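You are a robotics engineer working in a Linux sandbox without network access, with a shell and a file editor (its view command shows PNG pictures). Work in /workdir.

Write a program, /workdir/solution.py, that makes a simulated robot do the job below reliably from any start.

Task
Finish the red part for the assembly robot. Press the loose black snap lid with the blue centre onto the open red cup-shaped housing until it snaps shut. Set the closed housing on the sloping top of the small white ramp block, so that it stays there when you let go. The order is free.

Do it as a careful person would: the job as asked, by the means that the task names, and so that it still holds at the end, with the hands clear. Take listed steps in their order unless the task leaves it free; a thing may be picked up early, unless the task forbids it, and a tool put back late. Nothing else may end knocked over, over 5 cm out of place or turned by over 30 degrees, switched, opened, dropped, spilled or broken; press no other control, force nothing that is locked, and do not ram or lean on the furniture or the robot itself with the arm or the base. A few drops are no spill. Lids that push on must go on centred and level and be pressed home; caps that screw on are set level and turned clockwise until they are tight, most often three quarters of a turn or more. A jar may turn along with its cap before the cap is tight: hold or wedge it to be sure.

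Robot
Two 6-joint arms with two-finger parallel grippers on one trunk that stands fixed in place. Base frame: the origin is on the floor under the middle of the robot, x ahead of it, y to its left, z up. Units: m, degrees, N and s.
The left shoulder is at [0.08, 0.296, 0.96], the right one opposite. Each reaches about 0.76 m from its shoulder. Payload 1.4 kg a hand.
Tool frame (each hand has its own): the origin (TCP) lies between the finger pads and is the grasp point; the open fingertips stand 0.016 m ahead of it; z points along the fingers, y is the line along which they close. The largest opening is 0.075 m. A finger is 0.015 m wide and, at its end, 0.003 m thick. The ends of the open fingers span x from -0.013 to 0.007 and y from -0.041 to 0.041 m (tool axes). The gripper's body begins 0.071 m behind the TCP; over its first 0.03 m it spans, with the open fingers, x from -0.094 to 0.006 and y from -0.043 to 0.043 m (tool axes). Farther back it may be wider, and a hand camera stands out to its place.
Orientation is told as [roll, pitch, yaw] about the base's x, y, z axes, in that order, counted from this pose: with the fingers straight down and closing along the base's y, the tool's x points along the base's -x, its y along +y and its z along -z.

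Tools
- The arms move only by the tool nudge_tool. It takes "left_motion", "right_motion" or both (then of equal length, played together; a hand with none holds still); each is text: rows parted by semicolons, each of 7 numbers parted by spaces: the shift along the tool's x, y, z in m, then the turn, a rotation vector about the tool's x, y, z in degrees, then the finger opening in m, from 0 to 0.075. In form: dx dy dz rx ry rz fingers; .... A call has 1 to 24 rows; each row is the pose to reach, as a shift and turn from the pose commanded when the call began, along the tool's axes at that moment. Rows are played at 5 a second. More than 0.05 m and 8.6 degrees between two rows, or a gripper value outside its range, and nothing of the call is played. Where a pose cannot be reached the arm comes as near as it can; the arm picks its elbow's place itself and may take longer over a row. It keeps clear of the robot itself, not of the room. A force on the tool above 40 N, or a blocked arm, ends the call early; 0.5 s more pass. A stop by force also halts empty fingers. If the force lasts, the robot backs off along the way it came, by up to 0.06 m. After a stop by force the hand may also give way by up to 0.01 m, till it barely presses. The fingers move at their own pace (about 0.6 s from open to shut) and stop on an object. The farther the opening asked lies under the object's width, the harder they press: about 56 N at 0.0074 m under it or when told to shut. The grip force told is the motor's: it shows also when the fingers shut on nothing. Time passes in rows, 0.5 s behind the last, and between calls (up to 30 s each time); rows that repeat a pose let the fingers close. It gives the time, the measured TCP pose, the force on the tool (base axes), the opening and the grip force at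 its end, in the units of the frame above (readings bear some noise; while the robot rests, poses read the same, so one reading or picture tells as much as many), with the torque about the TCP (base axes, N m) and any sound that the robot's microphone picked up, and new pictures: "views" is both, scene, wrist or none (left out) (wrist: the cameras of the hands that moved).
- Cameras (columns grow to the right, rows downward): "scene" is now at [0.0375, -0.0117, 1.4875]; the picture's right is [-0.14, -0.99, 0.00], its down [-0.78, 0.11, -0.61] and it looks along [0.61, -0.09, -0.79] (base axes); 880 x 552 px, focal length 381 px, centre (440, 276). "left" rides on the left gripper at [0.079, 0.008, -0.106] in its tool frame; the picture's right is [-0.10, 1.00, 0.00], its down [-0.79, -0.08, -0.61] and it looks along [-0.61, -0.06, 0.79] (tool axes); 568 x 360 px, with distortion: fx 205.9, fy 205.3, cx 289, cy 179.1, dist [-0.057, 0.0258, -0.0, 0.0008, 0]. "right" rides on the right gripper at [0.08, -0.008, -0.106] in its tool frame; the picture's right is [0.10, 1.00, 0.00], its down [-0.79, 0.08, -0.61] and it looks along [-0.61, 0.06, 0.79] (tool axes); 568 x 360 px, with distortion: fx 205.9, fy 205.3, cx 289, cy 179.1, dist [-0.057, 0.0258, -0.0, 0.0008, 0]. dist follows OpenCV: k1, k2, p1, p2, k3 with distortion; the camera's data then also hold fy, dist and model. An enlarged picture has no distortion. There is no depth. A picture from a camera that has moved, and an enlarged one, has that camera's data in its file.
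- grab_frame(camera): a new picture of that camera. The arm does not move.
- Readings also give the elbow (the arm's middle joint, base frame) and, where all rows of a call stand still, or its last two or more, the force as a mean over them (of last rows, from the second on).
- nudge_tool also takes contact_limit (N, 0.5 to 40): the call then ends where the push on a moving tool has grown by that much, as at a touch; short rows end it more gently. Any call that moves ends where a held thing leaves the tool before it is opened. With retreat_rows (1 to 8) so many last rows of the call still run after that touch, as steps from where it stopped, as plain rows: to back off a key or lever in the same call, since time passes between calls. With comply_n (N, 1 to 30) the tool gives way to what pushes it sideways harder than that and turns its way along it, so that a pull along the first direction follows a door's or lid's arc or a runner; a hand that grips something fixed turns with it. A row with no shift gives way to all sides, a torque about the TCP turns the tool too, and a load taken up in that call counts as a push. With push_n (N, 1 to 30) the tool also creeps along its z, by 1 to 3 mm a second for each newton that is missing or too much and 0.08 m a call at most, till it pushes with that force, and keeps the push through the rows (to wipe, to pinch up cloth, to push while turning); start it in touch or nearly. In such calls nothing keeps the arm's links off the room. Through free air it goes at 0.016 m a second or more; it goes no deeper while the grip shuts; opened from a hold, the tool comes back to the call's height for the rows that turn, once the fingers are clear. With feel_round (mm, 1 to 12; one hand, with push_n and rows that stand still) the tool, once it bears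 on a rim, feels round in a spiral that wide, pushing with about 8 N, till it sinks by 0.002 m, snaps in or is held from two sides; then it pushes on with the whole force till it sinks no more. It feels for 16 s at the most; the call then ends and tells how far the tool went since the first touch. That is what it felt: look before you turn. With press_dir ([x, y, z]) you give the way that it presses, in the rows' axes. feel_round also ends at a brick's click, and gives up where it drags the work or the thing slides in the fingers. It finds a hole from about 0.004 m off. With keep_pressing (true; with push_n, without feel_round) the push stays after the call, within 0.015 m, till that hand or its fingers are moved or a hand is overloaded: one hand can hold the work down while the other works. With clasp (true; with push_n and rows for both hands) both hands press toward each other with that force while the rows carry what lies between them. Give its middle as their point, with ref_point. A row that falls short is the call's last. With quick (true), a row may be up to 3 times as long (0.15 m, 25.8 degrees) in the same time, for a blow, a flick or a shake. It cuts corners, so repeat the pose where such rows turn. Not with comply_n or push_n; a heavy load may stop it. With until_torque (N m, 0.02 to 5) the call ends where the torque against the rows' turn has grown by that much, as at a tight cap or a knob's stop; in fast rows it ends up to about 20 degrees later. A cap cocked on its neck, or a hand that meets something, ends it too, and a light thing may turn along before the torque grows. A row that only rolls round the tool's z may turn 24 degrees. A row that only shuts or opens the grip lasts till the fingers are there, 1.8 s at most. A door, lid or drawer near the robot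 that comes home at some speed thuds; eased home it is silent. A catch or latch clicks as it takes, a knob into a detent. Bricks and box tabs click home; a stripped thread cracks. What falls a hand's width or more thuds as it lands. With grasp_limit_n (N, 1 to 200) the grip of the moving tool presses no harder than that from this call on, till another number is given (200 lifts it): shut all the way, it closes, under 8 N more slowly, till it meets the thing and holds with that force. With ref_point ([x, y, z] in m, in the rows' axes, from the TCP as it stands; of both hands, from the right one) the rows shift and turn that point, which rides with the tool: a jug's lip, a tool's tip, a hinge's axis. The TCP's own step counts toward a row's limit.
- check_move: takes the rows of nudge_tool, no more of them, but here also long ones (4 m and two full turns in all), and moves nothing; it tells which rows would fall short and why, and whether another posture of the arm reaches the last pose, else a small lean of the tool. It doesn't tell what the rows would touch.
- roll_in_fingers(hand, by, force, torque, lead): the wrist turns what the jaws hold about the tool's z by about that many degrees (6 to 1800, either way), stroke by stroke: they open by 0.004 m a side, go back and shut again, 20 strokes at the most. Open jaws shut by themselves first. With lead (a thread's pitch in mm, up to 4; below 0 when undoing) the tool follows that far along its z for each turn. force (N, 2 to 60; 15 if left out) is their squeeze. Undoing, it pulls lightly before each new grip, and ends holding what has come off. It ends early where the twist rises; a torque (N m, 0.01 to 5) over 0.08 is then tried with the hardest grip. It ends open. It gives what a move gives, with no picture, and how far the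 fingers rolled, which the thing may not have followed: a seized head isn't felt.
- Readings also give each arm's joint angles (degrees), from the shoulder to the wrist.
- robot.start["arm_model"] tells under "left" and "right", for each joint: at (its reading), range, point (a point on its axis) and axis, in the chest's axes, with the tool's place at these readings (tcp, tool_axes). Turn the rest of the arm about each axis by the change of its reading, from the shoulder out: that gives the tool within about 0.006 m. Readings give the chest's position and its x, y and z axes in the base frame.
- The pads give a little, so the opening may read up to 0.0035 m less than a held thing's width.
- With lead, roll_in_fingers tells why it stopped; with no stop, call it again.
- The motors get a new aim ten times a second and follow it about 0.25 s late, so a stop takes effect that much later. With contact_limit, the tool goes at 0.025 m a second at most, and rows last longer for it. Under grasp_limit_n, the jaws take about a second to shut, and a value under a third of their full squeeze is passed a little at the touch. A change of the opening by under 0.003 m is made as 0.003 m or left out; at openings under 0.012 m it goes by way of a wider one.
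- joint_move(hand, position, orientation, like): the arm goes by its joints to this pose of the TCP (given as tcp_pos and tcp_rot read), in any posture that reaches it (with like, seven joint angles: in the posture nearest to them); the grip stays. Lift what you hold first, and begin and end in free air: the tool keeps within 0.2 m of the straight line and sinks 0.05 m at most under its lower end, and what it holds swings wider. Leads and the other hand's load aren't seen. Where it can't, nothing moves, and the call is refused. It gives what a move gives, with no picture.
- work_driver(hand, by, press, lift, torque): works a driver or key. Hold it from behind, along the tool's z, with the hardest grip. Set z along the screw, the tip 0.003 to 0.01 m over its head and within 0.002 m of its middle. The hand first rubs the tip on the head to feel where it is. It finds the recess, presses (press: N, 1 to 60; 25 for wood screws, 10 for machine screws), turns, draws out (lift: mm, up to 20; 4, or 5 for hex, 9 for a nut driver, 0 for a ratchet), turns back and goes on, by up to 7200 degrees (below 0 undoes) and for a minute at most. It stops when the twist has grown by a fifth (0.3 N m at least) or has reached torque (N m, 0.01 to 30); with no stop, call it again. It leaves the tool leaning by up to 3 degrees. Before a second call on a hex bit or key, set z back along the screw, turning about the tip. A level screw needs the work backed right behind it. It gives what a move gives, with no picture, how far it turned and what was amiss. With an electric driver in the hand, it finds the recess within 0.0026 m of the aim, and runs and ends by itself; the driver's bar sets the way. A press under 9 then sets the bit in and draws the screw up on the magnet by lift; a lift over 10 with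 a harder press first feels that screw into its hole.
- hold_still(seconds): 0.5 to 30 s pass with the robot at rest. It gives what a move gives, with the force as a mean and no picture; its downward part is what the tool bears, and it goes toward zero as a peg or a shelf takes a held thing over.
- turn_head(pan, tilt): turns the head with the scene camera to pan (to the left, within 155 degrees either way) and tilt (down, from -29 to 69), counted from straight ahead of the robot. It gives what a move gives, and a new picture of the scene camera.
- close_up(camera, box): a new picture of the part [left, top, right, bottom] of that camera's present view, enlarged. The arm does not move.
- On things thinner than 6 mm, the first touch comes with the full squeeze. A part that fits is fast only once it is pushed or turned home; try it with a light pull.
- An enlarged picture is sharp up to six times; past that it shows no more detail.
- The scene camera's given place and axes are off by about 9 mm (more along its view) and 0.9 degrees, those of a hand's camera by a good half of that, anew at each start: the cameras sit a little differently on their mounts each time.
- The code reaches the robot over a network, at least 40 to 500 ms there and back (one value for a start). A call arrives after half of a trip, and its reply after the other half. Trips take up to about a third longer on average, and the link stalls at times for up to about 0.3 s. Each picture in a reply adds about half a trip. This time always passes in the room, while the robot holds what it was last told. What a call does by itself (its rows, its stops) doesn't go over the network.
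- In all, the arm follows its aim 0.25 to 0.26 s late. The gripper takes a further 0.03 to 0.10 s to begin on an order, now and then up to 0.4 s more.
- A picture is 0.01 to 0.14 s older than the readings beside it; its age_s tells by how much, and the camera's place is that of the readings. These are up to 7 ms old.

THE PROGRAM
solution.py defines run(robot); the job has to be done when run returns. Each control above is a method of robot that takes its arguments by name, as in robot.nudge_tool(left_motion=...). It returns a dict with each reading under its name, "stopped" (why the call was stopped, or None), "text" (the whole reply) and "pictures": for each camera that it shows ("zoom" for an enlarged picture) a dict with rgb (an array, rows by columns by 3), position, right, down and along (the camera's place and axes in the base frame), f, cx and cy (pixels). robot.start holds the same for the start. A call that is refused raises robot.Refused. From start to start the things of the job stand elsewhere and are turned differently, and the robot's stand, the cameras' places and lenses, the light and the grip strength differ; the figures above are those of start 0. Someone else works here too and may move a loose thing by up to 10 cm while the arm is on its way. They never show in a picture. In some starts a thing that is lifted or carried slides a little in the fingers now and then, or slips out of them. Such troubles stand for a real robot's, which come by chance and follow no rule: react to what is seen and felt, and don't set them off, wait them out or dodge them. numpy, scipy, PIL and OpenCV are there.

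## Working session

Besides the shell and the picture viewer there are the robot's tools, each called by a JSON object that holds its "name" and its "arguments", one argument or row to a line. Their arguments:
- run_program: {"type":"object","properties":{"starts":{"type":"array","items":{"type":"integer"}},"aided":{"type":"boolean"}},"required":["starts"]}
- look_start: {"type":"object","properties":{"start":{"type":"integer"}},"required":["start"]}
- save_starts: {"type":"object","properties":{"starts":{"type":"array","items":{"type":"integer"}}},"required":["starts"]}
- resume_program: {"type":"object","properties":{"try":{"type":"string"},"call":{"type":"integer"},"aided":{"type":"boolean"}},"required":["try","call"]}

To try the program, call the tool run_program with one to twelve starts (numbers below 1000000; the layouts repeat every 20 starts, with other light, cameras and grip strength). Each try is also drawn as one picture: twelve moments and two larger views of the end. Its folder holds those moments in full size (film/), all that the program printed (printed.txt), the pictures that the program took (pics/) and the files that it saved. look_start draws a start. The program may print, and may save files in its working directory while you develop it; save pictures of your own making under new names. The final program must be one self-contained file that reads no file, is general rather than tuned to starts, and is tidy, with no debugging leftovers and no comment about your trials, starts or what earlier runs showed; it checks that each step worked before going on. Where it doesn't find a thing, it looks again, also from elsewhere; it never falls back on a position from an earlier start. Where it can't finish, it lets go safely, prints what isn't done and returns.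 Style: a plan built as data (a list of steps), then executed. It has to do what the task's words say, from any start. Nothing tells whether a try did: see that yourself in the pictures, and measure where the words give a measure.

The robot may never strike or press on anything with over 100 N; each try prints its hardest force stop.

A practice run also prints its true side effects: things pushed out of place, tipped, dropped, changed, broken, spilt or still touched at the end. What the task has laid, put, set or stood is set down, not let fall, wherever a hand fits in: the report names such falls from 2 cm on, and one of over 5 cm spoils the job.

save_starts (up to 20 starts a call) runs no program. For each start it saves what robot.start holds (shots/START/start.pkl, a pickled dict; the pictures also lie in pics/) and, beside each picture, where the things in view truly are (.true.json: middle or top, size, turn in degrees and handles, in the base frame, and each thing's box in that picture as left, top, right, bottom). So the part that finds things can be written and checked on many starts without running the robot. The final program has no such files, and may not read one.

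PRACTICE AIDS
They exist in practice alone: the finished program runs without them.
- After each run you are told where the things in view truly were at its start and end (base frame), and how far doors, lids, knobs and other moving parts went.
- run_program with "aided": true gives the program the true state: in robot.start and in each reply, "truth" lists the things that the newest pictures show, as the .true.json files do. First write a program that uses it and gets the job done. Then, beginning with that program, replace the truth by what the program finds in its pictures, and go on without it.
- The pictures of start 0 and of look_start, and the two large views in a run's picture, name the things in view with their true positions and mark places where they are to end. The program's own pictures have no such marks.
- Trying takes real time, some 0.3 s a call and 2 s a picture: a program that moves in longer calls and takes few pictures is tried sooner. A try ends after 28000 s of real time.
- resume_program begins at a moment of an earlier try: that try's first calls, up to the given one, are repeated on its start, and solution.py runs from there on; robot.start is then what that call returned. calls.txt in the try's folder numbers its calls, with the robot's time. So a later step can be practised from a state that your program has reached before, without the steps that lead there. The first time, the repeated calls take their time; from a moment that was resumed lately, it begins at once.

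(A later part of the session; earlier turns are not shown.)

```bash
cd /workdir; ls -R runs/002_start3; cat runs/002_start3/calls.txt; cut -c1-1200 runs/002_start3/printed.txt | sed -n '3,200p' | head -120
```

```text
runs/002_start3:
calls.txt
film
film.png
pics
printed.txt
solution.py

runs/002_start3/film:
00_0s.png
01_0s.png
02_0s.png
03_1s.png
04_1s.png
05_1s.png
06_1s.png
07_1s.png
08_1s.png
09_3s.png
10_3s.png
11_3s.png

runs/002_start3/pics:
000_left.json
000_left.png
000_right.json
000_right.png
000_scene.json
000_scene.png
001_scene.json
001_scene.png
002_zoom.json
002_zoom.png
003_zoom.json
003_zoom.png
004_zoom.json
004_zoom.png
005_zoom.json
005_zoom.png
006_zoom.json
006_zoom.png
1 1.3 s turn_head
2 1.4 s close_up
3 1.6 s close_up
4 1.7 s close_up
5 1.8 s close_up
6 1.9 s close_up
7 2.1 s check_move
8 2.9 s nudge_tool
t: 1.3
left_tcp_pos: [0.3062, 0.2979, 1.0334]
left_tcp_rot: [-0.4, -0.3, -0.6]
left_wrist_force: [0.2, 0.2, 0.2]
left_ft_torque: [-0.01, -0.01, 0.03]
left_gripper_width: 0.0749
left_grip_force: 0.0
left_joint angles: [0.3, 4.7, 0.0, 87.4, 87.6, 89.6, -0.3]
left_elbow: [0.1019, 0.3, 1.223]
right_tcp_pos: [0.2353, -0.4603, 1.0341]
right_tcp_rot: [0.2, 0.4, -0.4]
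right_wrist_force: [-1.1, -0.2, 0.0]
right_ft_torque: [-0.01, 0.01, 0.03]
right_gripper_width: 0.0749
right_grip_force: 0.1
right_joint angles: [-36.2, 1.4, 0.0, 90.8, 88.2, 90.0, -35.8]
right_elbow: [0.0818, -0.3159, 1.2239]
chest position: [-0.0004, 0.0, 0.96]
chest axes: [[1.0, 0.0, 0.0], [0.0, 1.0, 0.0], [0.0, 0.0, 1.0]]
head pan, tilt: [0.0, 50.1]
dict_keys(['stopped', 'text', 't', 'left_tcp_pos', 'left_tcp_rot', 'left_wrist_force', 'left_ft_torque', 'left_gripper_width', 'left_grip_force', 'left_joint angles', 'left_elbow', 'right_tcp_pos', 'right_tcp_rot', 'right_wrist_force', 'right_ft_torque', 'right_gripper_width', 'right_grip_force', 'right_joint angles', 'right_elbow', 'chest position', 'chest axes', 'head pan, tilt', 'truth', 'pictures'])
9.20 times; it has an f, cx and cy of its own
{'position': array([ 4.8000e-02, -1.0000e-04,  1.4813e+00]), 'right': array([ 4.e-04, -1.e+00,  0.e+00]), 'down': array([-7.666e-01, -3.000e-04, -6.421e-01]), 'along': array([ 6.421e-01,  3.000e-04, -7.666e-01]), 'f': 3855.8, 'cx': -1.6, 'cy': 82.8, 'age_s': 0.038, 'rgb': (552, 880, 3)}
9.20 times; it has an f, cx and cy of its own
{'position': array([ 4.8000e-02, -1.0000e-04,  1.4813e+00]), 'right': array([ 4.e-04, -1.e+00,  0.e+00]), 'down': array([-7.666e-01, -3.000e-04, -6.421e-01]), 'along': array([ 6.421e-01,  3.000e-04, -7.666e-01]), 'f': 3855.8, 'cx': 1350.8, 'cy': 230.0, 'age_s': 0.055, 'rgb': (552, 880, 3)}
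9.20 times; it has an f, cx and cy of its own
{'position': array([ 4.8000e-02, -1.0000e-04,  1.4813e+00]), 'right': array([ 4.e-04, -1.e+00,  0.e+00]), 'down': array([-7.666e-01, -3.000e-04, -6.421e-01]), 'along': array([ 6.421e-01,  3.000e-04, -7.666e-01]), 'f': 3855.8, 'cx': -378.8, 'cy': 220.8, 'age_s': 0.051, 'rgb': (552, 880, 3)}
{'position': array([ 4.8000e-02, -1.0000e-04,  1.4813e+00]), 'right': array([ 4.e-04, -1.e+00,  0.e+00]), 'down': array([-7.666e-01, -3.000e-04, -6.421e-01]), 'along': array([ 6.421e-01,  3.000e-04, -7.666e-01]), 'f': 1156.7, 'cx': 412.4, 'cy': 265.0, 'age_s': 0.025, 'rgb': (552, 880, 3)}
{'position': array([0.226 , 0.3071, 1.1391]), 'right': array([ 0.1076,  0.9942, -0.0054]), 'down': array([ 0.7835, -0.0815,  0.6161]), 'along': array([ 0.612 , -0.0705, -0.7876]), 'f': 399.6, 'cx': 282.2, 'cy': 196.9, 'age_s': 0.036, 'rgb': (357, 568, 3)}
{'stopped': None, 'text': 'right hand would fall short: row 1, 2, 3 (row 1: joint 4 at its end (1 is at the shoulder); short by 0.343 m and 0.0 degrees; no clear posture reaches the last pose from here)', 'right hand would fall short': 'row 1, 2, 3 (row 1: joint 4 at its end (1 is at the shoulder); short by 0.343 m and 0.0 degrees; no clear posture reaches the last pose from here)', 'truth': [{'name': 'flanged housing', 'centre': [0.463, -0.079, 0.932], 'size': [0.046, 0.046, 0.025], 'yaw': 124.0, 'tilt': 0, 'foot_top_z': [0.92, 0.945]}, {'name': 'steep ramp block', 'centre': [0.491, 0.164, 0.938], 'size': [0.062, 0.052, 0.036], 'yaw': 13.0, 'tilt': 0, 'foot_top_z': [0.92, 0.956]}, {'name': 'card box', 'centre': [0.645, 0.338, 0.95], 'size': [0.12, 0.1, 0.06], 'yaw': 21.0, 'tilt': 0, 'foot_top_z': [0.92, 0.98]}, {'name': 'bench scale tare button', 'centre': [0.594, -0.603, 0.939], 'handles': [[0.594, -0.603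, 0.941]], 'moves': 'slides', 'axis': [0.0, 0.0, -1.0], 'now': -0.0, 'shut_open': [0.0, 0.002]}, {'name': 'snap lid', 'centre': [0.5, -0.153, 0.925], 'size': [0.04, 0.04, 0.01], 'yaw': 0.0, 'tilt': 0, 'foot_top_z': [0.92, 0.93]}], 'pictures': {}}
{'stopped': None, 'text': "t: 2.9\nleft_tcp_pos: [0.3062, 0.2979, 1.0334]\nleft_tcp_rot: [-0.4, -0.3, -0.6]\nleft_wrist_force: [-0.1, -0.8, 0.9]\nleft_ft_torque: [0.01, 0.01, -0.01]\nleft_gripper_width: 0.0749\nleft_grip_force: 0.1\nleft_joint angles: [0.3, 4.7, 0.0, 87.4, 87.6, 89.6, -0.3]\nleft_elbow: [0.1019, 0.3, 1.223]\nright_tcp_pos: [0.2353, -0.4603, 1.0341]\nright_tcp_rot: [0.2, 0.4, -0.4]\nright_wrist_force: [-0.2, 0.3, 0.2]\nright_ft_torque: [0.0, 0.02, 0.02]\nright_gripper_width: 0.0749\nright_grip_force: 0.0\nright_joint angles: [-36.2, 1.4, 0.0, 90.8, 88.2, 90.0, -35.8]\nright_elbow: [0.0818, -0.3159, 1.2239]\nright hand out of reach, approached as far as the arm can: row 1 (row 1: joint 4 at its end (1 is at the shoulder); short by 0.02 m and 0.0 degrees)\nright joints allow a turn about the tool's z of: [0.0, -20.0]\nchest position: [-0.0004, 0.0, 0.96]\nchest axes: [[1.0, 0.0, 0.0], [0.0, 1.0, 0.0], [0.0, 0.0, 1.0]]\nhead pan, tilt: [0.0, 50.1]", 't': 2.9, 'left_tcp_pos': [0.3062, 0.2979, 1.0334], 'left_tcp_rot': [-0.4, -0.3, -0.6], 'left_wrist_force': [-0.1, -0.8, 0.9], 'left_ft_torque': [0.01, 0.01, -0.01], 'left_gripper_width': 0.0749, 'left_grip_force': 0.1, 'le
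```

```bash
cd /workdir; cat > grid.py <<'EOF'
import sys, cv2, numpy as np
def grid(files, out, cols=2, w=None, label=True):
    ims=[]
    for f in files:
        im=cv2.imread(f) if isinstance(f,str) else f.copy()
        if w: im=cv2.resize(im,(w,int(im.shape[0]*w/im.shape[1])),interpolation=cv2.INTER_AREA if w<im.shape[1] else cv2.INTER_CUBIC)
        if label and isinstance(f,str): cv2.putText(im,f.split('/')[-1],(4,14),0,0.45,(0,255,255),1)
        ims.append(im)
    H=max(i.shape[0] for i in ims); W=max(i.shape[1] for i in ims)
    rows=(len(ims)+cols-1)//cols
    g=np.zeros((H*rows,W*cols,3),np.uint8)
    for k,im in enumerate(ims):
        g[k//cols*H:k//cols*H+im.shape[0],k%cols*W:k%cols*W+im.shape[1]]=im
    cv2.imwrite(out,g)
if __name__=='__main__':
    grid(sys.argv[4:],sys.argv[1],int(sys.argv[2]),int(sys.argv[3]) or None)
EOF
python3 grid.py view/a.png 2 0 runs/002_start3/pics/00[2-5]_zoom.png
```

```text
(no output)
```

View /workdir/view/a.png

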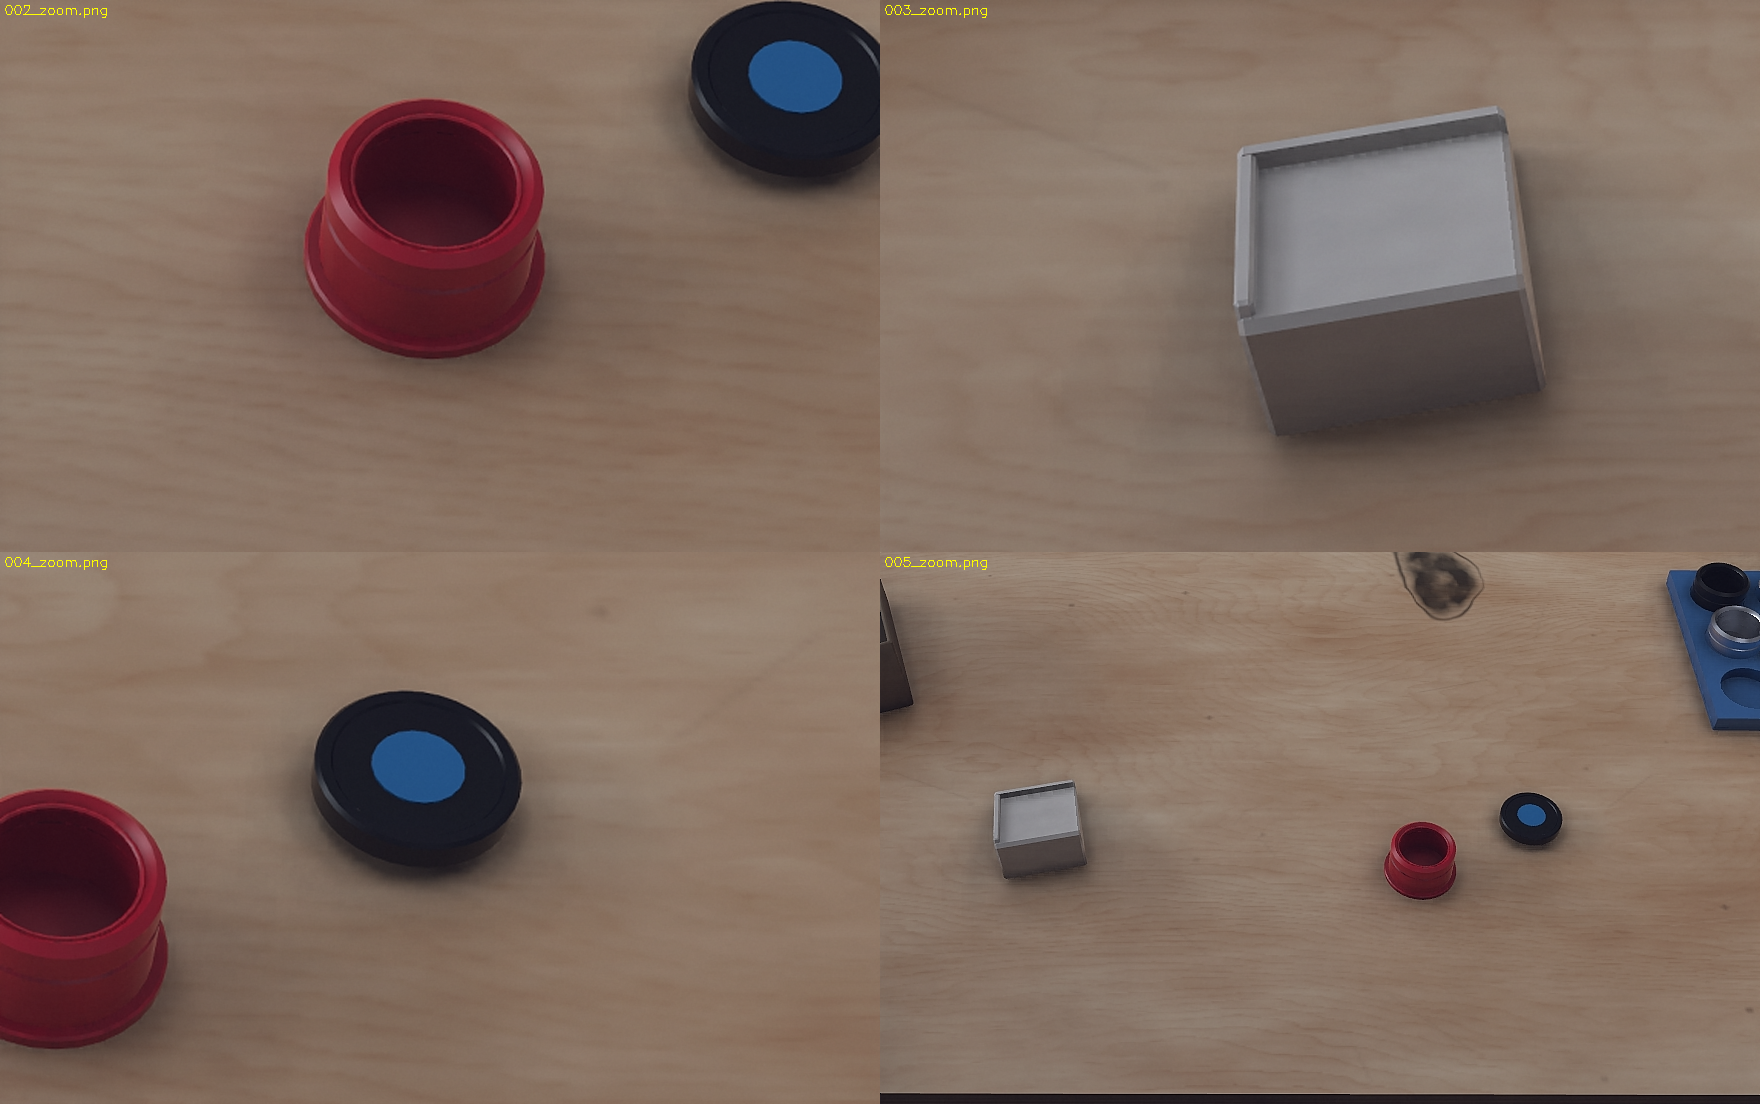

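```bash
cd /workdir; cat > kin.py <<'EOF'
import numpy as np, pickle
from scipy.spatial.transform import Rotation as Rot
from scipy.optimize import least_squares
R0=np.diag([-1.,1,-1])
def rot_of(rpy): return Rot.from_euler('xyz',rpy,degrees=True).as_matrix()@R0
def rv(v): return Rot.from_rotvec(v,degrees=True).as_matrix()
class Arm:
    def __init__(s,m,chest=(0,0,0.96)):
        s.idx=[0,1,3,4,5,6]
        s.at=np.array(m['at'])[s.idx]; s.rng=np.array(m['range'])[s.idx]
        s.pt=np.array(m['point'])[s.idx]+chest; s.ax=np.array(m['axis'])[s.idx]
        s.tcp=np.array(m['tcp'])+chest; s.R=Rot.from_matrix(np.array(m['tool_axes']).T).as_matrix()
    def fk(s,q):
        p,R=s.tcp.copy(),s.R.copy()
        for i in range(5,-1,-1):
            M=rv(s.ax[i]*(q[i]-s.at[i])); p=s.pt[i]+M@(p-s.pt[i]); R=M@R
        return p,R
    def ik(s,p,R,q0=None):
        def f(q):
            a,B=s.fk(q); return np.r_[(a-p)*1000,Rot.from_matrix(B@R.T).as_rotvec(degrees=True)*3]
        q0=np.array([0,30,70,30,90,0.]) if q0 is None else q0
        r=least_squares(f,q0,bounds=(np.maximum(s.rng[:,0],[-200,-200,15,-200,-200,-200]),s.rng[:,1]))
        return r.x,np.linalg.norm(r.fun)
if __name__=='__main__':
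    st=pickle.load(open('shots/3/start.pkl','rb'))
    A=Arm(st['arm_model']['left'])
    np.set_printoptions(precision=0,suppress=True)
    for z in (0.93,1.0,1.06):
      for r in (0.3,0.4,0.45,0.5,0.55,0.6,0.65):
        out=[]
        for t in (0,15,25,35,45):
            q,e=A.ik(np.array([0.06+r,0.3,z]),rot_of([0,-t,0]))
            out.append(f'{t}:{q[1:4]}' if e<1 else f'{t}:--')
        print(z,r,*out)
EOF
python3 kin.py
cat > solution.py <<'EOF'
import numpy as np, cv2, json
def proj(p, X):
    d=np.asarray(X)-p['position']
    return np.array([p['cx']+p['f']*d@p['right']/(d@p['along']), p['cy']+p['f']*d@p['down']/(d@p['along'])])
def run(robot):
    r=robot.turn_head(pan=5,tilt=50)
    p=r['pictures']['scene']
    json.dump(r['truth'],open('truth.json','w'))
    for n in ('flanged housing','steep ramp block','snap lid'):
      for t in r['truth']:
        if t['name']==n:
            u,v=proj(p,t['centre'])
            z=robot.close_up(camera='scene',box=[int(u-73),int(v-46),int(u+73),int(v+46)])
EOF
```

```text
0.93 0.3 0:[17. 97. 67.] 15:[  3. 112.  50.] 25:[ -6. 123.  38.] 35:[-14. 133.  27.] 45:[-22. 143.  14.]
0.93 0.4 0:[41. 61. 79.] 15:[24. 85. 55.] 25:[16. 99. 40.] 35:[  8. 112.  25.] 45:[  1. 124.  10.]
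0.93 0.45 0:-- 15:[37. 67. 62.] 25:[27. 84. 44.] 35:[18. 99. 28.] 45:[ 12. 112.  11.]
0.93 0.5 0:-- 15:[55. 35. 75.] 25:[39. 65. 52.] 35:[29. 83. 33.] 45:[22. 98. 14.]
0.93 0.55 0:-- 15:-- 25:[59. 29. 67.] 35:[42. 63. 40.] 45:[33. 82. 20.]
0.93 0.6 0:-- 15:-- 25:-- 35:[65. 21. 60.] 45:[46. 61. 28.]
0.93 0.65 0:-- 15:-- 25:-- 35:-- 45:--
1.0 0.3 0:[16. 82. 82.] 15:[ 2. 97. 66.] 25:[ -7. 108.  55.] 35:[-16. 118.  43.] 45:[-25. 128.  32.]
1.0 0.4 0:-- 15:[25. 69. 71.] 25:[15. 84. 56.] 35:[ 6. 98. 41.] 45:[ -2. 111.  26.]
1.0 0.45 0:-- 15:[41. 44. 81.] 25:[27. 68. 61.] 35:[17. 85. 43.] 45:[  9. 100.  27.]
1.0 0.5 0:-- 15:-- 25:[43. 41. 71.] 35:[29. 68. 48.] 45:[20. 86. 30.]
1.0 0.55 0:-- 15:-- 25:-- 35:[45. 41. 59.] 45:[32. 68. 35.]
1.0 0.6 0:-- 15:-- 25:-- 35:-- 45:[48. 40. 46.]
1.0 0.65 0:-- 15:-- 25:-- 35:-- 45:--
1.06 0.3 0:-- 15:[ 5. 81. 80.] 25:[-5. 92. 68.] 35:[-14. 103.  56.] 45:[-23. 114.  45.]
1.06 0.4 0:-- 15:-- 25:[18. 66. 71.] 35:[ 7. 83. 55.] 45:[-2. 97. 40.]
1.06 0.45 0:-- 15:-- 25:[33. 44. 78.] 35:[19. 68. 58.] 45:[ 9. 85. 40.]
1.06 0.5 0:-- 15:-- 25:-- 35:[34. 45. 66.] 45:[21. 70. 44.]
1.06 0.55 0:-- 15:-- 25:-- 35:-- 45:[36. 48. 51.]
1.06 0.6 0:-- 15:-- 25:-- 35:-- 45:--
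1.06 0.65 0:-- 15:-- 25:-- 35:-- 45:--
```

{"name": "run_program", "arguments": {
  "starts": [0,1,2,4,5,7,10,11,13,18],
  "aided": true
}}

```text
start 0: the program ran to its end; ended at 3 s after 4 calls; force stops 0; side effects: none; picture: runs/003_start0/film.png
truly, at the start (base frame, m): flanged housing middle [0.514, -0.045, 0.932], turned 53.0 degrees; steep ramp block middle [0.576, 0.085, 0.938], turned 52.0 degrees; snap lid middle [0.55, -0.111, 0.925], turned 0.0 degrees; card box middle [0.695, 0.288, 0.95], turned 21.0 degrees; workpiece middle [0.715, -0.281, 0.936], turned 120.0 degrees; blue kit tray middle [0.715, -0.306, 0.926], turned 0.0 degrees
truly, at the end (base frame, m): flanged housing middle [0.514, -0.045, 0.932], turned 53.0 degrees; steep ramp block middle [0.576, 0.085, 0.938], turned 52.0 degrees; snap lid middle [0.55, -0.111, 0.925], turned 0.0 degrees; card box middle [0.695, 0.288, 0.95], turned 21.0 degrees; workpiece middle [0.715, -0.281, 0.936], turned 120.0 degrees; blue kit tray middle [0.715, -0.306, 0.926], turned 0.0 degrees

start 1: the program ran to its end; ended at 3 s after 4 calls; force stops 0; side effects: none; picture: runs/003_start1/film.png
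truly, at the start (base frame, m): flanged housing middle [0.479, 0.077, 0.932], turned 113.0 degrees; steep ramp block middle [0.48, 0.168, 0.938], turned -149.0 degrees; card box middle [0.645, 0.288, 0.95], turned 21.0 degrees; bench scale tare button middle [0.594, -0.537, 0.939], slid to -0.0 (shut 0.0, open 0.002); fixture board middle [0.669, 0.524, 0.923], turned 0.0 degrees; snap lid middle [0.5, -0.087, 0.925], turned 0.0 degrees
truly, at the end (base frame, m): flanged housing middle [0.479, 0.077, 0.932], turned 113.0 degrees; steep ramp block middle [0.48, 0.168, 0.938], turned -149.0 degrees; card box middle [0.645, 0.288, 0.95], turned 21.0 degrees; bench scale tare button middle [0.594, -0.537, 0.939], slid to -0.0 (shut 0.0, open 0.002); fixture board middle [0.669, 0.524, 0.923], turned 0.0 degrees; snap lid middle [0.5, -0.087, 0.925], turned 0.0 degrees
truly, parts that move: bench scale tare button slides from 0 (shut) to 2 (open) mm: -0 at the start, -0 to -0 on the way, -0 at the end

start 2: the program ran to its end; ended at 2 s after 4 calls; force stops 0; side effects: none; picture: runs/003_start2/film.png
truly, at the start (base frame, m): flanged housing middle [0.555, 0.004, 0.932], turned -167.0 degrees; steep ramp block middle [0.478, 0.235, 0.938], turned -104.0 degrees; card box middle [0.645, 0.338, 0.95], turned 21.0 degrees; snap lid middle [0.5, -0.064, 0.925], turned 0.0 degrees
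truly, at the end (base frame, m): flanged housing middle [0.555, 0.004, 0.932], turned -167.0 degrees; steep ramp block middle [0.478, 0.235, 0.938], turned -104.0 degrees; card box middle [0.645, 0.338, 0.95], turned 21.0 degrees; bench scale tare button middle [0.594, -0.514, 0.939], slid to -0.0 (shut 0.0, open 0.002); snap lid middle [0.5, -0.064, 0.925], turned 0.0 degrees
truly, parts that move: bench scale tare button slides from 0 (shut) to 2 (open) mm: -0 at the start, -0 to -0 on the way, -0 at the end

start 4: the program ran to its end; ended at 2 s after 4 calls; force stops 0; side effects: none; picture: runs/003_start4/film.png
truly, at the start (base frame, m): flanged housing middle [0.476, -0.007, 0.932], turned -179.0 degrees; steep ramp block middle [0.489, 0.139, 0.938], turned -36.0 degrees; card box middle [0.645, 0.338, 0.95], turned 21.0 degrees; snap lid middle [0.5, -0.174, 0.925], turned 0.0 degrees
truly, at the end (base frame, m): flanged housing middle [0.476, -0.007, 0.932], turned -179.0 degrees; steep ramp block middle [0.489, 0.139, 0.938], turned -36.0 degrees; card box middle [0.645, 0.338, 0.95], turned 21.0 degrees; bench scale tare button middle [0.594, -0.624, 0.939], slid to -0.0 (shut 0.0, open 0.002); snap lid middle [0.5, -0.174, 0.925], turned 0.0 degrees
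truly, parts that move: bench scale tare button slides from 0 (shut) to 2 (open) mm: -0 at the start, -0 to -0 on the way, -0 at the end

start 5: the program ran to its end; ended at 2 s after 4 calls; force stops 0; side effects: none; picture: runs/003_start5/film.png
truly, at the start (base frame, m): flanged housing middle [0.423, 0.08, 0.932], turned 84.0 degrees; steep ramp block middle [0.49, 0.076, 0.938], turned -93.0 degrees; bench scale tare button middle [0.594, -0.518, 0.939], slid to -0.0 (shut 0.0, open 0.002); card box middle [0.645, 0.438, 0.95], turned 21.0 degrees; snap lid middle [0.5, -0.068, 0.925], turned 0.0 degrees
truly, at the end (base frame, m): flanged housing middle [0.423, 0.08, 0.932], turned 84.0 degrees; steep ramp block middle [0.49, 0.076, 0.938], turned -93.0 degrees; bench scale tare button middle [0.594, -0.518, 0.939], slid to -0.0 (shut 0.0, open 0.002); card box middle [0.645, 0.438, 0.95], turned 21.0 degrees; snap lid middle [0.5, -0.068, 0.925], turned 0.0 degrees
truly, parts that move: bench scale tare button slides from 0 (shut) to 2 (open) mm: -0 at the start, -0 to -0 on the way, -0 at the end

start 7: the program ran to its end; ended at 3 s after 4 calls; force stops 0; side effects: none; picture: runs/003_start7/film.png
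truly, at the start (base frame, m): flanged housing middle [0.483, -0.061, 0.932], turned 68.0 degrees; steep ramp block middle [0.518, 0.089, 0.938], turned 138.0 degrees; card box middle [0.645, 0.238, 0.95], turned 21.0 degrees; bench scale tare button middle [0.594, -0.61, 0.939], slid to -0.0 (shut 0.0, open 0.002); snap lid middle [0.5, -0.16, 0.925], turned 0.0 degrees; fixture board middle [0.669, 0.474, 0.923], turned 0.0 degrees
truly, at the end (base frame, m): flanged housing middle [0.483, -0.061, 0.932], turned 68.0 degrees; steep ramp block middle [0.518, 0.089, 0.938], turned 138.0 degrees; card box middle [0.645, 0.238, 0.95], turned 21.0 degrees; bench scale tare button middle [0.594, -0.61, 0.939], slid to -0.0 (shut 0.0, open 0.002); snap lid middle [0.5, -0.16, 0.925], turned 0.0 degrees; fixture board middle [0.669, 0.474, 0.923], turned 0.0 degrees
truly, parts that move: bench scale tare button slides from 0 (shut) to 2 (open) mm: -0 at the start, -0 to -0 on the way, -0 at the end

start 10: the program ran to its end; ended at 2 s after 4 calls; force stops 0; side effects: none; picture: runs/003_start10/film.png
truly, at the start (base frame, m): flanged housing middle [0.49, -0.06, 0.932], turned -90.0 degrees; steep ramp block middle [0.497, 0.088, 0.938], turned -134.0 degrees; card box middle [0.645, 0.338, 0.95], turned 21.0 degrees; snap lid middle [0.5, -0.171, 0.925], turned 0.0 degrees; bench scale tare button middle [0.594, -0.621, 0.939], slid to -0.0 (shut 0.0, open 0.002); blue kit tray middle [0.665, -0.366, 0.926], turned 0.0 degrees
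truly, at the end (base frame, m): flanged housing middle [0.49, -0.06, 0.932], turned -90.0 degrees; steep ramp block middle [0.497, 0.088, 0.938], turned -134.0 degrees; card box middle [0.645, 0.338, 0.95], turned 21.0 degrees; snap lid middle [0.5, -0.171, 0.925], turned 0.0 degrees; bench scale tare button middle [0.594, -0.621, 0.939], slid to -0.0 (shut 0.0, open 0.002)
truly, parts that move: bench scale tare button slides from 0 (shut) to 2 (open) mm: -0 at the start, -0 to -0 on the way, -0 at the end

start 11: the program ran to its end; ended at 2 s after 4 calls; force stops 0; side effects: none; picture: runs/003_start11/film.png
truly, at the start (base frame, m): flanged housing middle [0.476, 0.08, 0.932], turned 39.0 degrees; steep ramp block middle [0.515, 0.195, 0.938], turned 92.0 degrees; card box middle [0.645, 0.238, 0.95], turned 21.0 degrees; bench scale tare button middle [0.594, -0.579, 0.939], slid to -0.0 (shut 0.0, open 0.002); fixture board middle [0.669, 0.474, 0.923], turned 0.0 degrees; snap lid middle [0.5, -0.129, 0.925], turned 0.0 degrees
truly, at the end (base frame, m): flanged housing middle [0.476, 0.08, 0.932], turned 39.0 degrees; steep ramp block middle [0.515, 0.195, 0.938], turned 92.0 degrees; card box middle [0.645, 0.238, 0.95], turned 21.0 degrees; bench scale tare button middle [0.594, -0.579, 0.939], slid to -0.0 (shut 0.0, open 0.002); fixture board middle [0.669, 0.474, 0.923], turned 0.0 degrees; snap lid middle [0.5, -0.129, 0.925], turned 0.0 degrees
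truly, parts that move: bench scale tare button slides from 0 (shut) to 2 (open) mm: -0 at the start, -0 to -0 on the way, -0 at the end

start 13: the program ran to its end; ended at 2 s after 4 calls; force stops 0; side effects: none; picture: runs/003_start13/film.png
truly, at the start (base frame, m): flanged housing middle [0.48, 0.004, 0.932], turned -56.0 degrees; steep ramp block middle [0.513, 0.176, 0.938], turned 158.0 degrees; card box middle [0.645, 0.338, 0.95], turned 21.0 degrees; snap lid middle [0.5, -0.173, 0.925], turned 0.0 degrees; bench scale tare button middle [0.594, -0.623, 0.939], slid to -0.0 (shut 0.0, open 0.002)
truly, at the end (base frame, m): flanged housing middle [0.48, 0.004, 0.932], turned -56.0 degrees; steep ramp block middle [0.513, 0.176, 0.938], turned 158.0 degrees; card box middle [0.645, 0.338, 0.95], turned 21.0 degrees; snap lid middle [0.5, -0.173, 0.925], turned 0.0 degrees; bench scale tare button middle [0.594, -0.623, 0.939], slid to -0.0 (shut 0.0, open 0.002)
truly, parts that move: bench scale tare button slides from 0 (shut) to 2 (open) mm: -0 at the start, -0 to -0 on the way, -0 at the end

start 18: the program ran to its end; ended at 2 s after 4 calls; force stops 0; side effects: none; picture: runs/003_start18/film.png
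truly, at the start (base frame, m): flanged housing middle [0.56, 0.097, 0.932], turned -35.0 degrees; steep ramp block middle [0.432, 0.126, 0.938], turned -175.0 degrees; card box middle [0.645, 0.338, 0.95], turned 21.0 degrees; bench scale tare button middle [0.594, -0.515, 0.939], slid to -0.0 (shut 0.0, open 0.002); snap lid middle [0.5, -0.065, 0.925], turned 0.0 degrees
truly, at the end (base frame, m): flanged housing middle [0.56, 0.097, 0.932], turned -35.0 degrees; steep ramp block middle [0.432, 0.126, 0.938], turned -175.0 degrees; card box middle [0.645, 0.338, 0.95], turned 21.0 degrees; bench scale tare button middle [0.594, -0.515, 0.939], slid to -0.0 (shut 0.0, open 0.002); snap lid middle [0.5, -0.065, 0.925], turned 0.0 degrees
truly, parts that move: bench scale tare button slides from 0 (shut) to 2 (open) mm: -0 at the start, -0 to -0 on the way, -0 at the end
```

```bash
cd /workdir; python3 -c "
import cv2, json, numpy as np
from grid import grid
ims=[]
for s in [0,1,2,4,5,7,10,11,13,18]:
    im=cv2.imread(f'runs/003_start{s}/pics/003_zoom.png')
    t=[t for t in json.load(open(f'runs/003_start{s}/truth.json')) if 'ramp' in t['name']][0]
    c=im[276-150:276+150,440-160:440+160]
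    c=cv2.resize(c,None,fx=1.25,fy=1.25,interpolation=cv2.INTER_CUBIC)
    cv2.putText(c,f'{s} yaw {t[\"yaw\"]}',(4,14),0,0.5,(0,255,255),1)
    ims.append(c)
grid(ims,'view/a.png',4)
"
```

```text
(no output)
```

View /workdir/view/a.png

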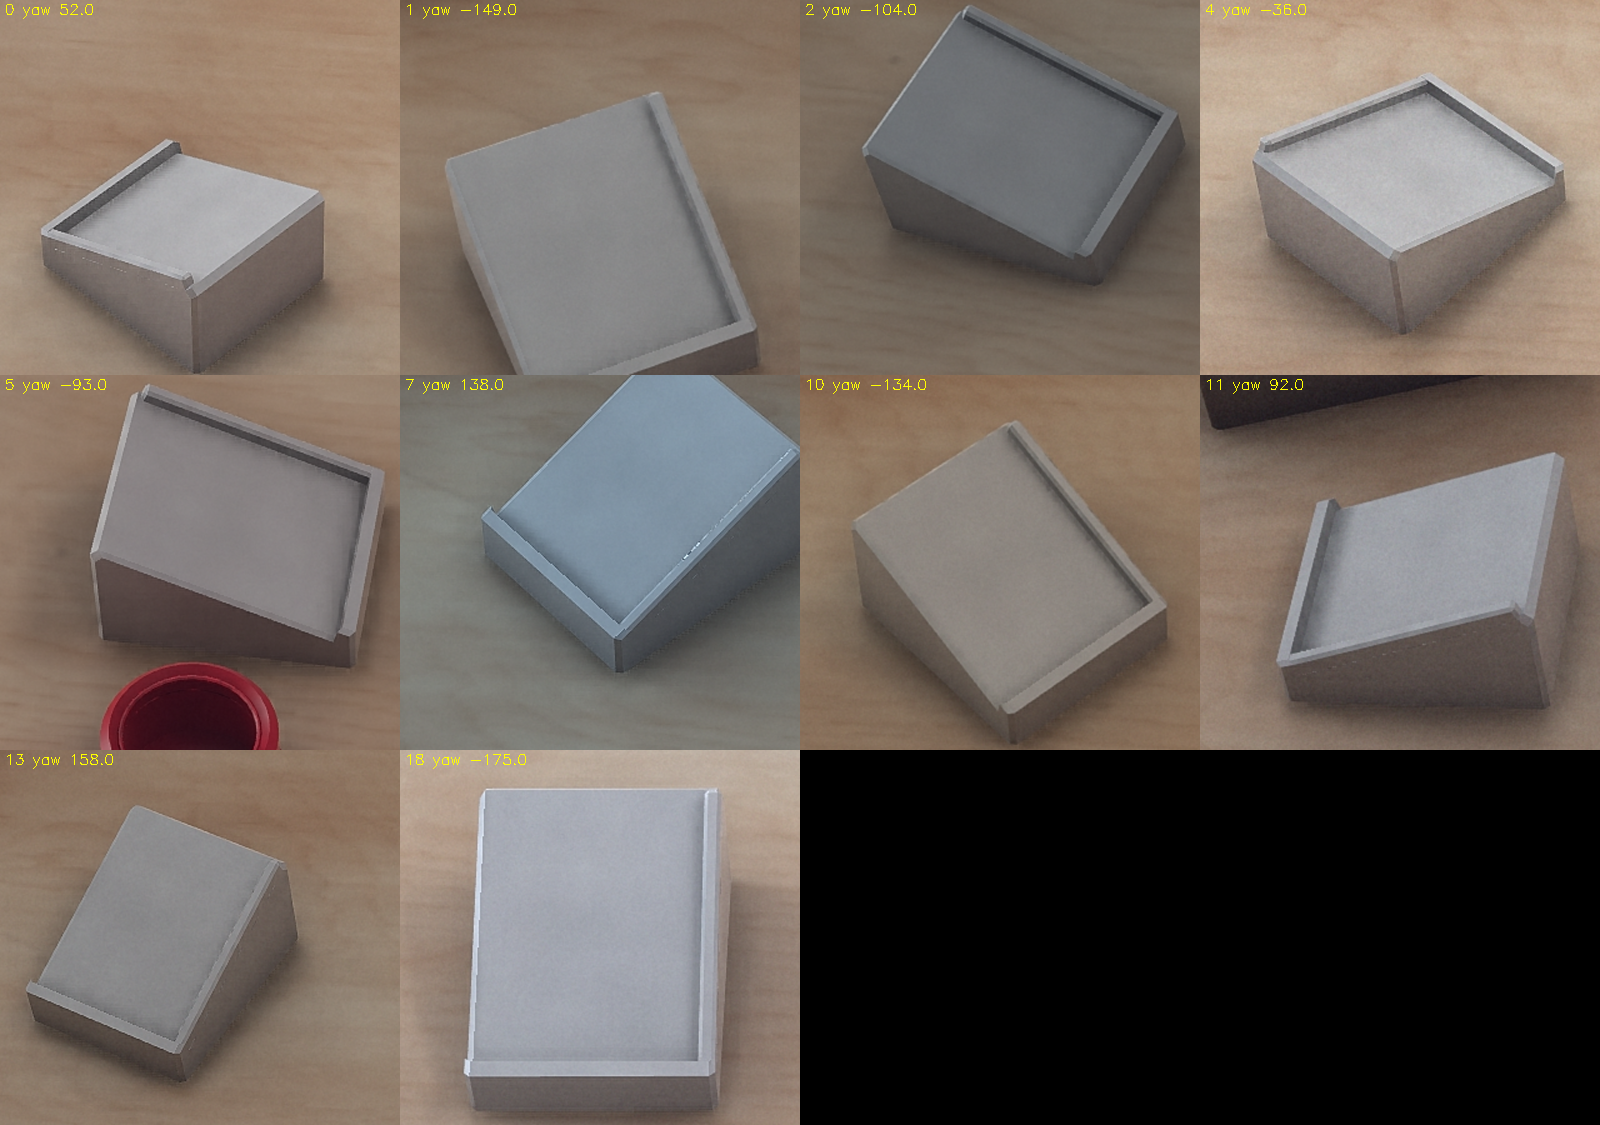

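```bash
cd /workdir; cat > xlib.py <<'EOF'
import numpy as np, cv2, json, pickle
from scipy.spatial.transform import Rotation as Rot
np.set_printoptions(precision=4,suppress=True,linewidth=200)
R0=np.diag([-1.,1,-1])
def rot_of(rpy): return Rot.from_euler('xyz',rpy,degrees=True).as_matrix()@R0
def rpy_of(R): return Rot.from_matrix(R@R0).as_euler('xyz',degrees=True)
def rv(v): return Rot.from_rotvec(v,degrees=True).as_matrix()
def vr(R): return Rot.from_matrix(R).as_rotvec(degrees=True)
def proj(p, X):
    d=np.asarray(X)-p['position']
    return np.array([p['cx']+p['f']*d@p['right']/(d@p['along']), p['cy']+p['f']*d@p['down']/(d@p['along'])])
def radial(side,p,tilt):
    y0=0.3 if side=='left' else -0.3
    return rot_of([0,-tilt,np.degrees(np.arctan2(p[1]-y0,p[0]-0.06))])
LOG=[]
class H:
    def __init__(s,robot,side):
        s.robot=robot; s.side=side; s.r=robot.start
        s.cp,s.cR=s.pose(); s.open=s.r[side+'_gripper_width']
    def pose(s): return np.array(s.r[s.side+'_tcp_pos']),rot_of(s.r[s.side+'_tcp_rot'])
    def go(s,p=None,R=None,op=None,step=0.04,hold=0,tag='',**kw):
        p=s.cp if p is None else np.array(p,float); R=s.cR if R is None else R
        if op is not None: s.open=op
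        d=s.cR.T@(p-s.cp); w=vr(s.cR.T@R)
        n=int(max(1,np.ceil(np.linalg.norm(d)/step),np.ceil(np.linalg.norm(w)/7)))
        rows=[np.r_[d*k/n,w*k/n,s.open] for k in list(range(1,n+1))+[n]*hold]
        s.r=s.robot.nudge_tool(**{s.side+'_motion':';'.join(' '.join('%.5f'%v for v in r) for r in rows)},**kw)
        s.cp,s.cR=p,R
        mp,mR=s.pose()
        extra={k:v for k,v in s.r.items() if not k.startswith(('left_','right_','chest','head','text','truth','pictures')) and k!='t' and v is not None}
        print(tag,s.side,'t',s.r['t'],'cmd',p,'err mm',np.round((mp-p)*1000,1),'deg',np.round(vr(mR@R.T),1),'F',s.r[s.side+'_wrist_force'],'w',s.r[s.side+'_gripper_width'],s.r[s.side+'_grip_force'],'q',s.r[s.side+'_joint angles'],extra)
        return s.r
def truth(r,name):
    for t in r['truth']:
        if name in t['name']: return t
def zoom(robot,cam,box,tag=''):
    z=robot.close_up(camera=cam,box=[int(b) for b in box])
    LOG.append({k:v for k,v in z.items() if k!='pictures'})
    return z
def zscene(robot,pic,X,w=73):
    u,v=proj(pic,X); return zoom(robot,'scene',[u-w,v-w*.63,u+w,v+w*.63])
EOF
cat xlib.py > solution.py; cat >> solution.py <<'EOF'
def run(robot):
    r=robot.turn_head(pan=0,tilt=50); pic=r['pictures']['scene']
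    lid=np.array(truth(r,'snap lid')['centre'])
    h=H(robot,'right')
    R=radial('right',lid,25)
    h.go(lid+[-0.03,-0.01,0.09],R,views='both')
    h.go(hold=3)
    h.go(lid+[0,0,0.06],R,views='wrist')
    zoom(robot,'right',[150,40,430,217])
    zscene(robot,pic,h.cp)
    for k in range(6): h.go(h.cp+[0.001,0,0],tag='x+')
    for k in range(6): h.go(h.cp-[0.001,0,0],tag='x-')
    for k in range(6): h.go(h.cp+[0,0.001,0],tag='y+')
    for k in range(6): h.go(h.cp-[0,0.001,0],tag='y-')
    for k in range(6): h.go(h.cp+[0,0,0.001],tag='z+')
    for k in range(6): h.go(h.cp-[0,0,0.001],tag='z-')
    h.go(lid+[0,0,0.03],R,views='wrist')
    zoom(robot,'right',[150,80,430,257])
    zscene(robot,pic,h.cp)
    h.go(op=0.04,hold=4,views='wrist')
    h.go(op=0.0,hold=4,views='wrist')
    zoom(robot,'right',[230,110,350,186])
EOF
```

```text
(no output)
```

{"name": "run_program", "arguments": {
  "starts": [3],
  "aided": true
}}

```text
start 3: the program ran to its end; ended at 40 s after 48 calls; force stops 0; side effects: none; picture: runs/004_start3/film.png
truly, at the start (base frame, m): flanged housing middle [0.463, -0.079, 0.932], turned 124.0 degrees; steep ramp block middle [0.491, 0.164, 0.938], turned 13.0 degrees; card box middle [0.645, 0.338, 0.95], turned 21.0 degrees; bench scale tare button middle [0.594, -0.603, 0.939], slid to -0.0 (shut 0.0, open 0.002); snap lid middle [0.5, -0.153, 0.925], turned 0.0 degrees
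truly, at the end (base frame, m): flanged housing middle [0.412, -0.047, 0.932], turned 126.0 degrees; steep ramp block middle [0.491, 0.164, 0.938], turned 13.0 degrees; snap lid middle [0.5, -0.153, 0.925], turned 0.0 degrees; workpiece middle [0.665, -0.323, 0.936], turned 120.0 degrees; blue kit tray middle [0.665, -0.348, 0.926], turned 0.0 degrees; workpiece middle [0.715, -0.323, 0.936], turned -160.0 degrees; workpiece middle [0.715, -0.373, 0.936], turned 160.0 degrees; card box middle [0.645, 0.338, 0.95], turned 21.0 degrees; snap lid middle [0.815, -0.381, 0.947], turned 0.0 degrees; flanged housing middle [0.815, -0.381, 0.932], turned 0.0 degrees; feed belt key middle [0.914, -0.255, 0.992], slid to -0.0 (shut 0.0, open 0.003); bench scale middle [0.68, -0.548, 0.929], turned -90.0 degrees
truly, parts that move: bench scale tare button slides from 0 (shut) to 2 (open) mm: -0 at the start, -0 to -0 on the way, -0 at the end; feed belt key slides from 0 (shut) to 3 (open) mm: -0 at the start, -0 to -0 on the way, -0 at the end; place key slides from 0 (shut) to 3 (open) mm: -0 at the start, -0 to -0 on the way, -0 at the end
err mm [-1.1  1.8 -5.3] deg [-0.   0.6  0. ] F [-1.1, -0.3, -2.3] w 0.0749 0.1 q [18.7, 30.6, 0.0, 65.3, 59.7, 90.0, 0.3] {"right joints allow a turn about the tool's z of": [120.0, -120.0]}
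z+ right t 30.4 cmd [ 0.5   -0.153  0.991] err mm [-1.1  1.8 -6.1] deg [-0.   0.6  0. ] F [-1.4, -0.4, -2.8] w 0.0749 0.0 q [18.7, 30.6, 0.0, 65.2, 59.8, 90.0, 0.3] {"right joints allow a turn about the tool's z of": [120.0, -120.0]}
z- right t 31.2 cmd [ 0.5   -0.153  0.99 ] err mm [-1.   1.8 -5. ] deg [-0.   0.6  0. ] F [-1.3, -0.2, -2.3] w 0.0749 0.0 q [18.7, 30.6, 0.0, 65.2, 59.8, 90.0, 0.3] {"right joints allow a turn about the tool's z of": [120.0, -120.0]}
z- right t 32.0 cmd [ 0.5   -0.153  0.989] err mm [-1.   1.7 -4. ] deg [-0.   0.6  0. ] F [-0.2, 0.5, -1.0] w 0.0749 0.1 q [18.7, 30.6, 0.0, 65.2, 59.8, 90.0, 0.3] {"right joints allow a turn about the tool's z of": [120.0, -120.0]}
z- right t 32.8 cmd [ 0.5   -0.153  0.988] err mm [-1.2  1.7 -3.5] deg [-0.   0.6  0. ] F [5.2, 2.9, 2.6] w 0.0749 0.1 q [18.7, 30.5, 0.0, 65.5, 59.6, 90.0, 0.3] {"right joints allow a turn about the tool's z of": [120.0, -120.0]}
z- right t 33.6 cmd [ 0.5   -0.153  0.987] err mm [-1.7  1.3 -3.6] deg [-0.   0.7  0. ] F [4.6, 2.7, 2.6] w 0.0749 0.0 q [18.7, 30.5, 0.0, 65.8, 59.5, 90.0, 0.3] {"right joints allow a turn about the tool's z of": [120.0, -120.0]}
z- right t 34.4 cmd [ 0.5   -0.153  0.986] err mm [-1.7  1.2 -2.7] deg [-0.   0.7  0. ] F [4.7, 1.2, 2.1] w 0.0749 0.1 q [18.7, 30.5, 0.0, 65.8, 59.5, 90.0, 0.3] {"right joints allow a turn about the tool's z of": [120.0, -120.0]}
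z- right t 35.2 cmd [ 0.5   -0.153  0.985] err mm [-1.4  1.6 -2.8] deg [-0.   0.7  0. ] F [5.9, 2.4, 3.1] w 0.0749 0.0 q [18.7, 30.5, 0.0, 66.1, 59.1, 90.0, 0.3] {"right joints allow a turn about the tool's z of": [120.0, -120.0]}
 right t 36.0 cmd [ 0.5   -0.153  0.955] err mm [-3.5  1.5 -2.4] deg [-0.2  0.8 -0. ] F [6.4, 2.4, 1.6] w 0.0749 0.1 q [18.8, 29.6, 0.0, 74.1, 52.0, 90.0, 0.3] {"right joints allow a turn about the tool's z of": [120.0, -120.0]}
 right t 38.1 cmd [ 0.5   -0.153  0.955] err mm [-3.3  1.6 -3.4] deg [-0.1  0.7  0.1] F [4.4, 1.6, 1.0] w 0.04 0.0 q [18.8, 29.6, 0.0, 74.4, 51.7, 90.0, 0.3] {"right joints allow a turn about the tool's z of": [120.0, -120.0]}
 right t 40.1 cmd [ 0.5   -0.153  0.955] err mm [-3.6  1.5 -3.4] deg [-0.2  0.8 -0. ] F [1.6, 0.1, -0.5] w 0.0 42.8 q [18.8, 29.6, 0.0, 74.4, 51.8, 90.0, 0.3] {"right joints allow a turn about the tool's z of": [120.0, -120.0]}
```

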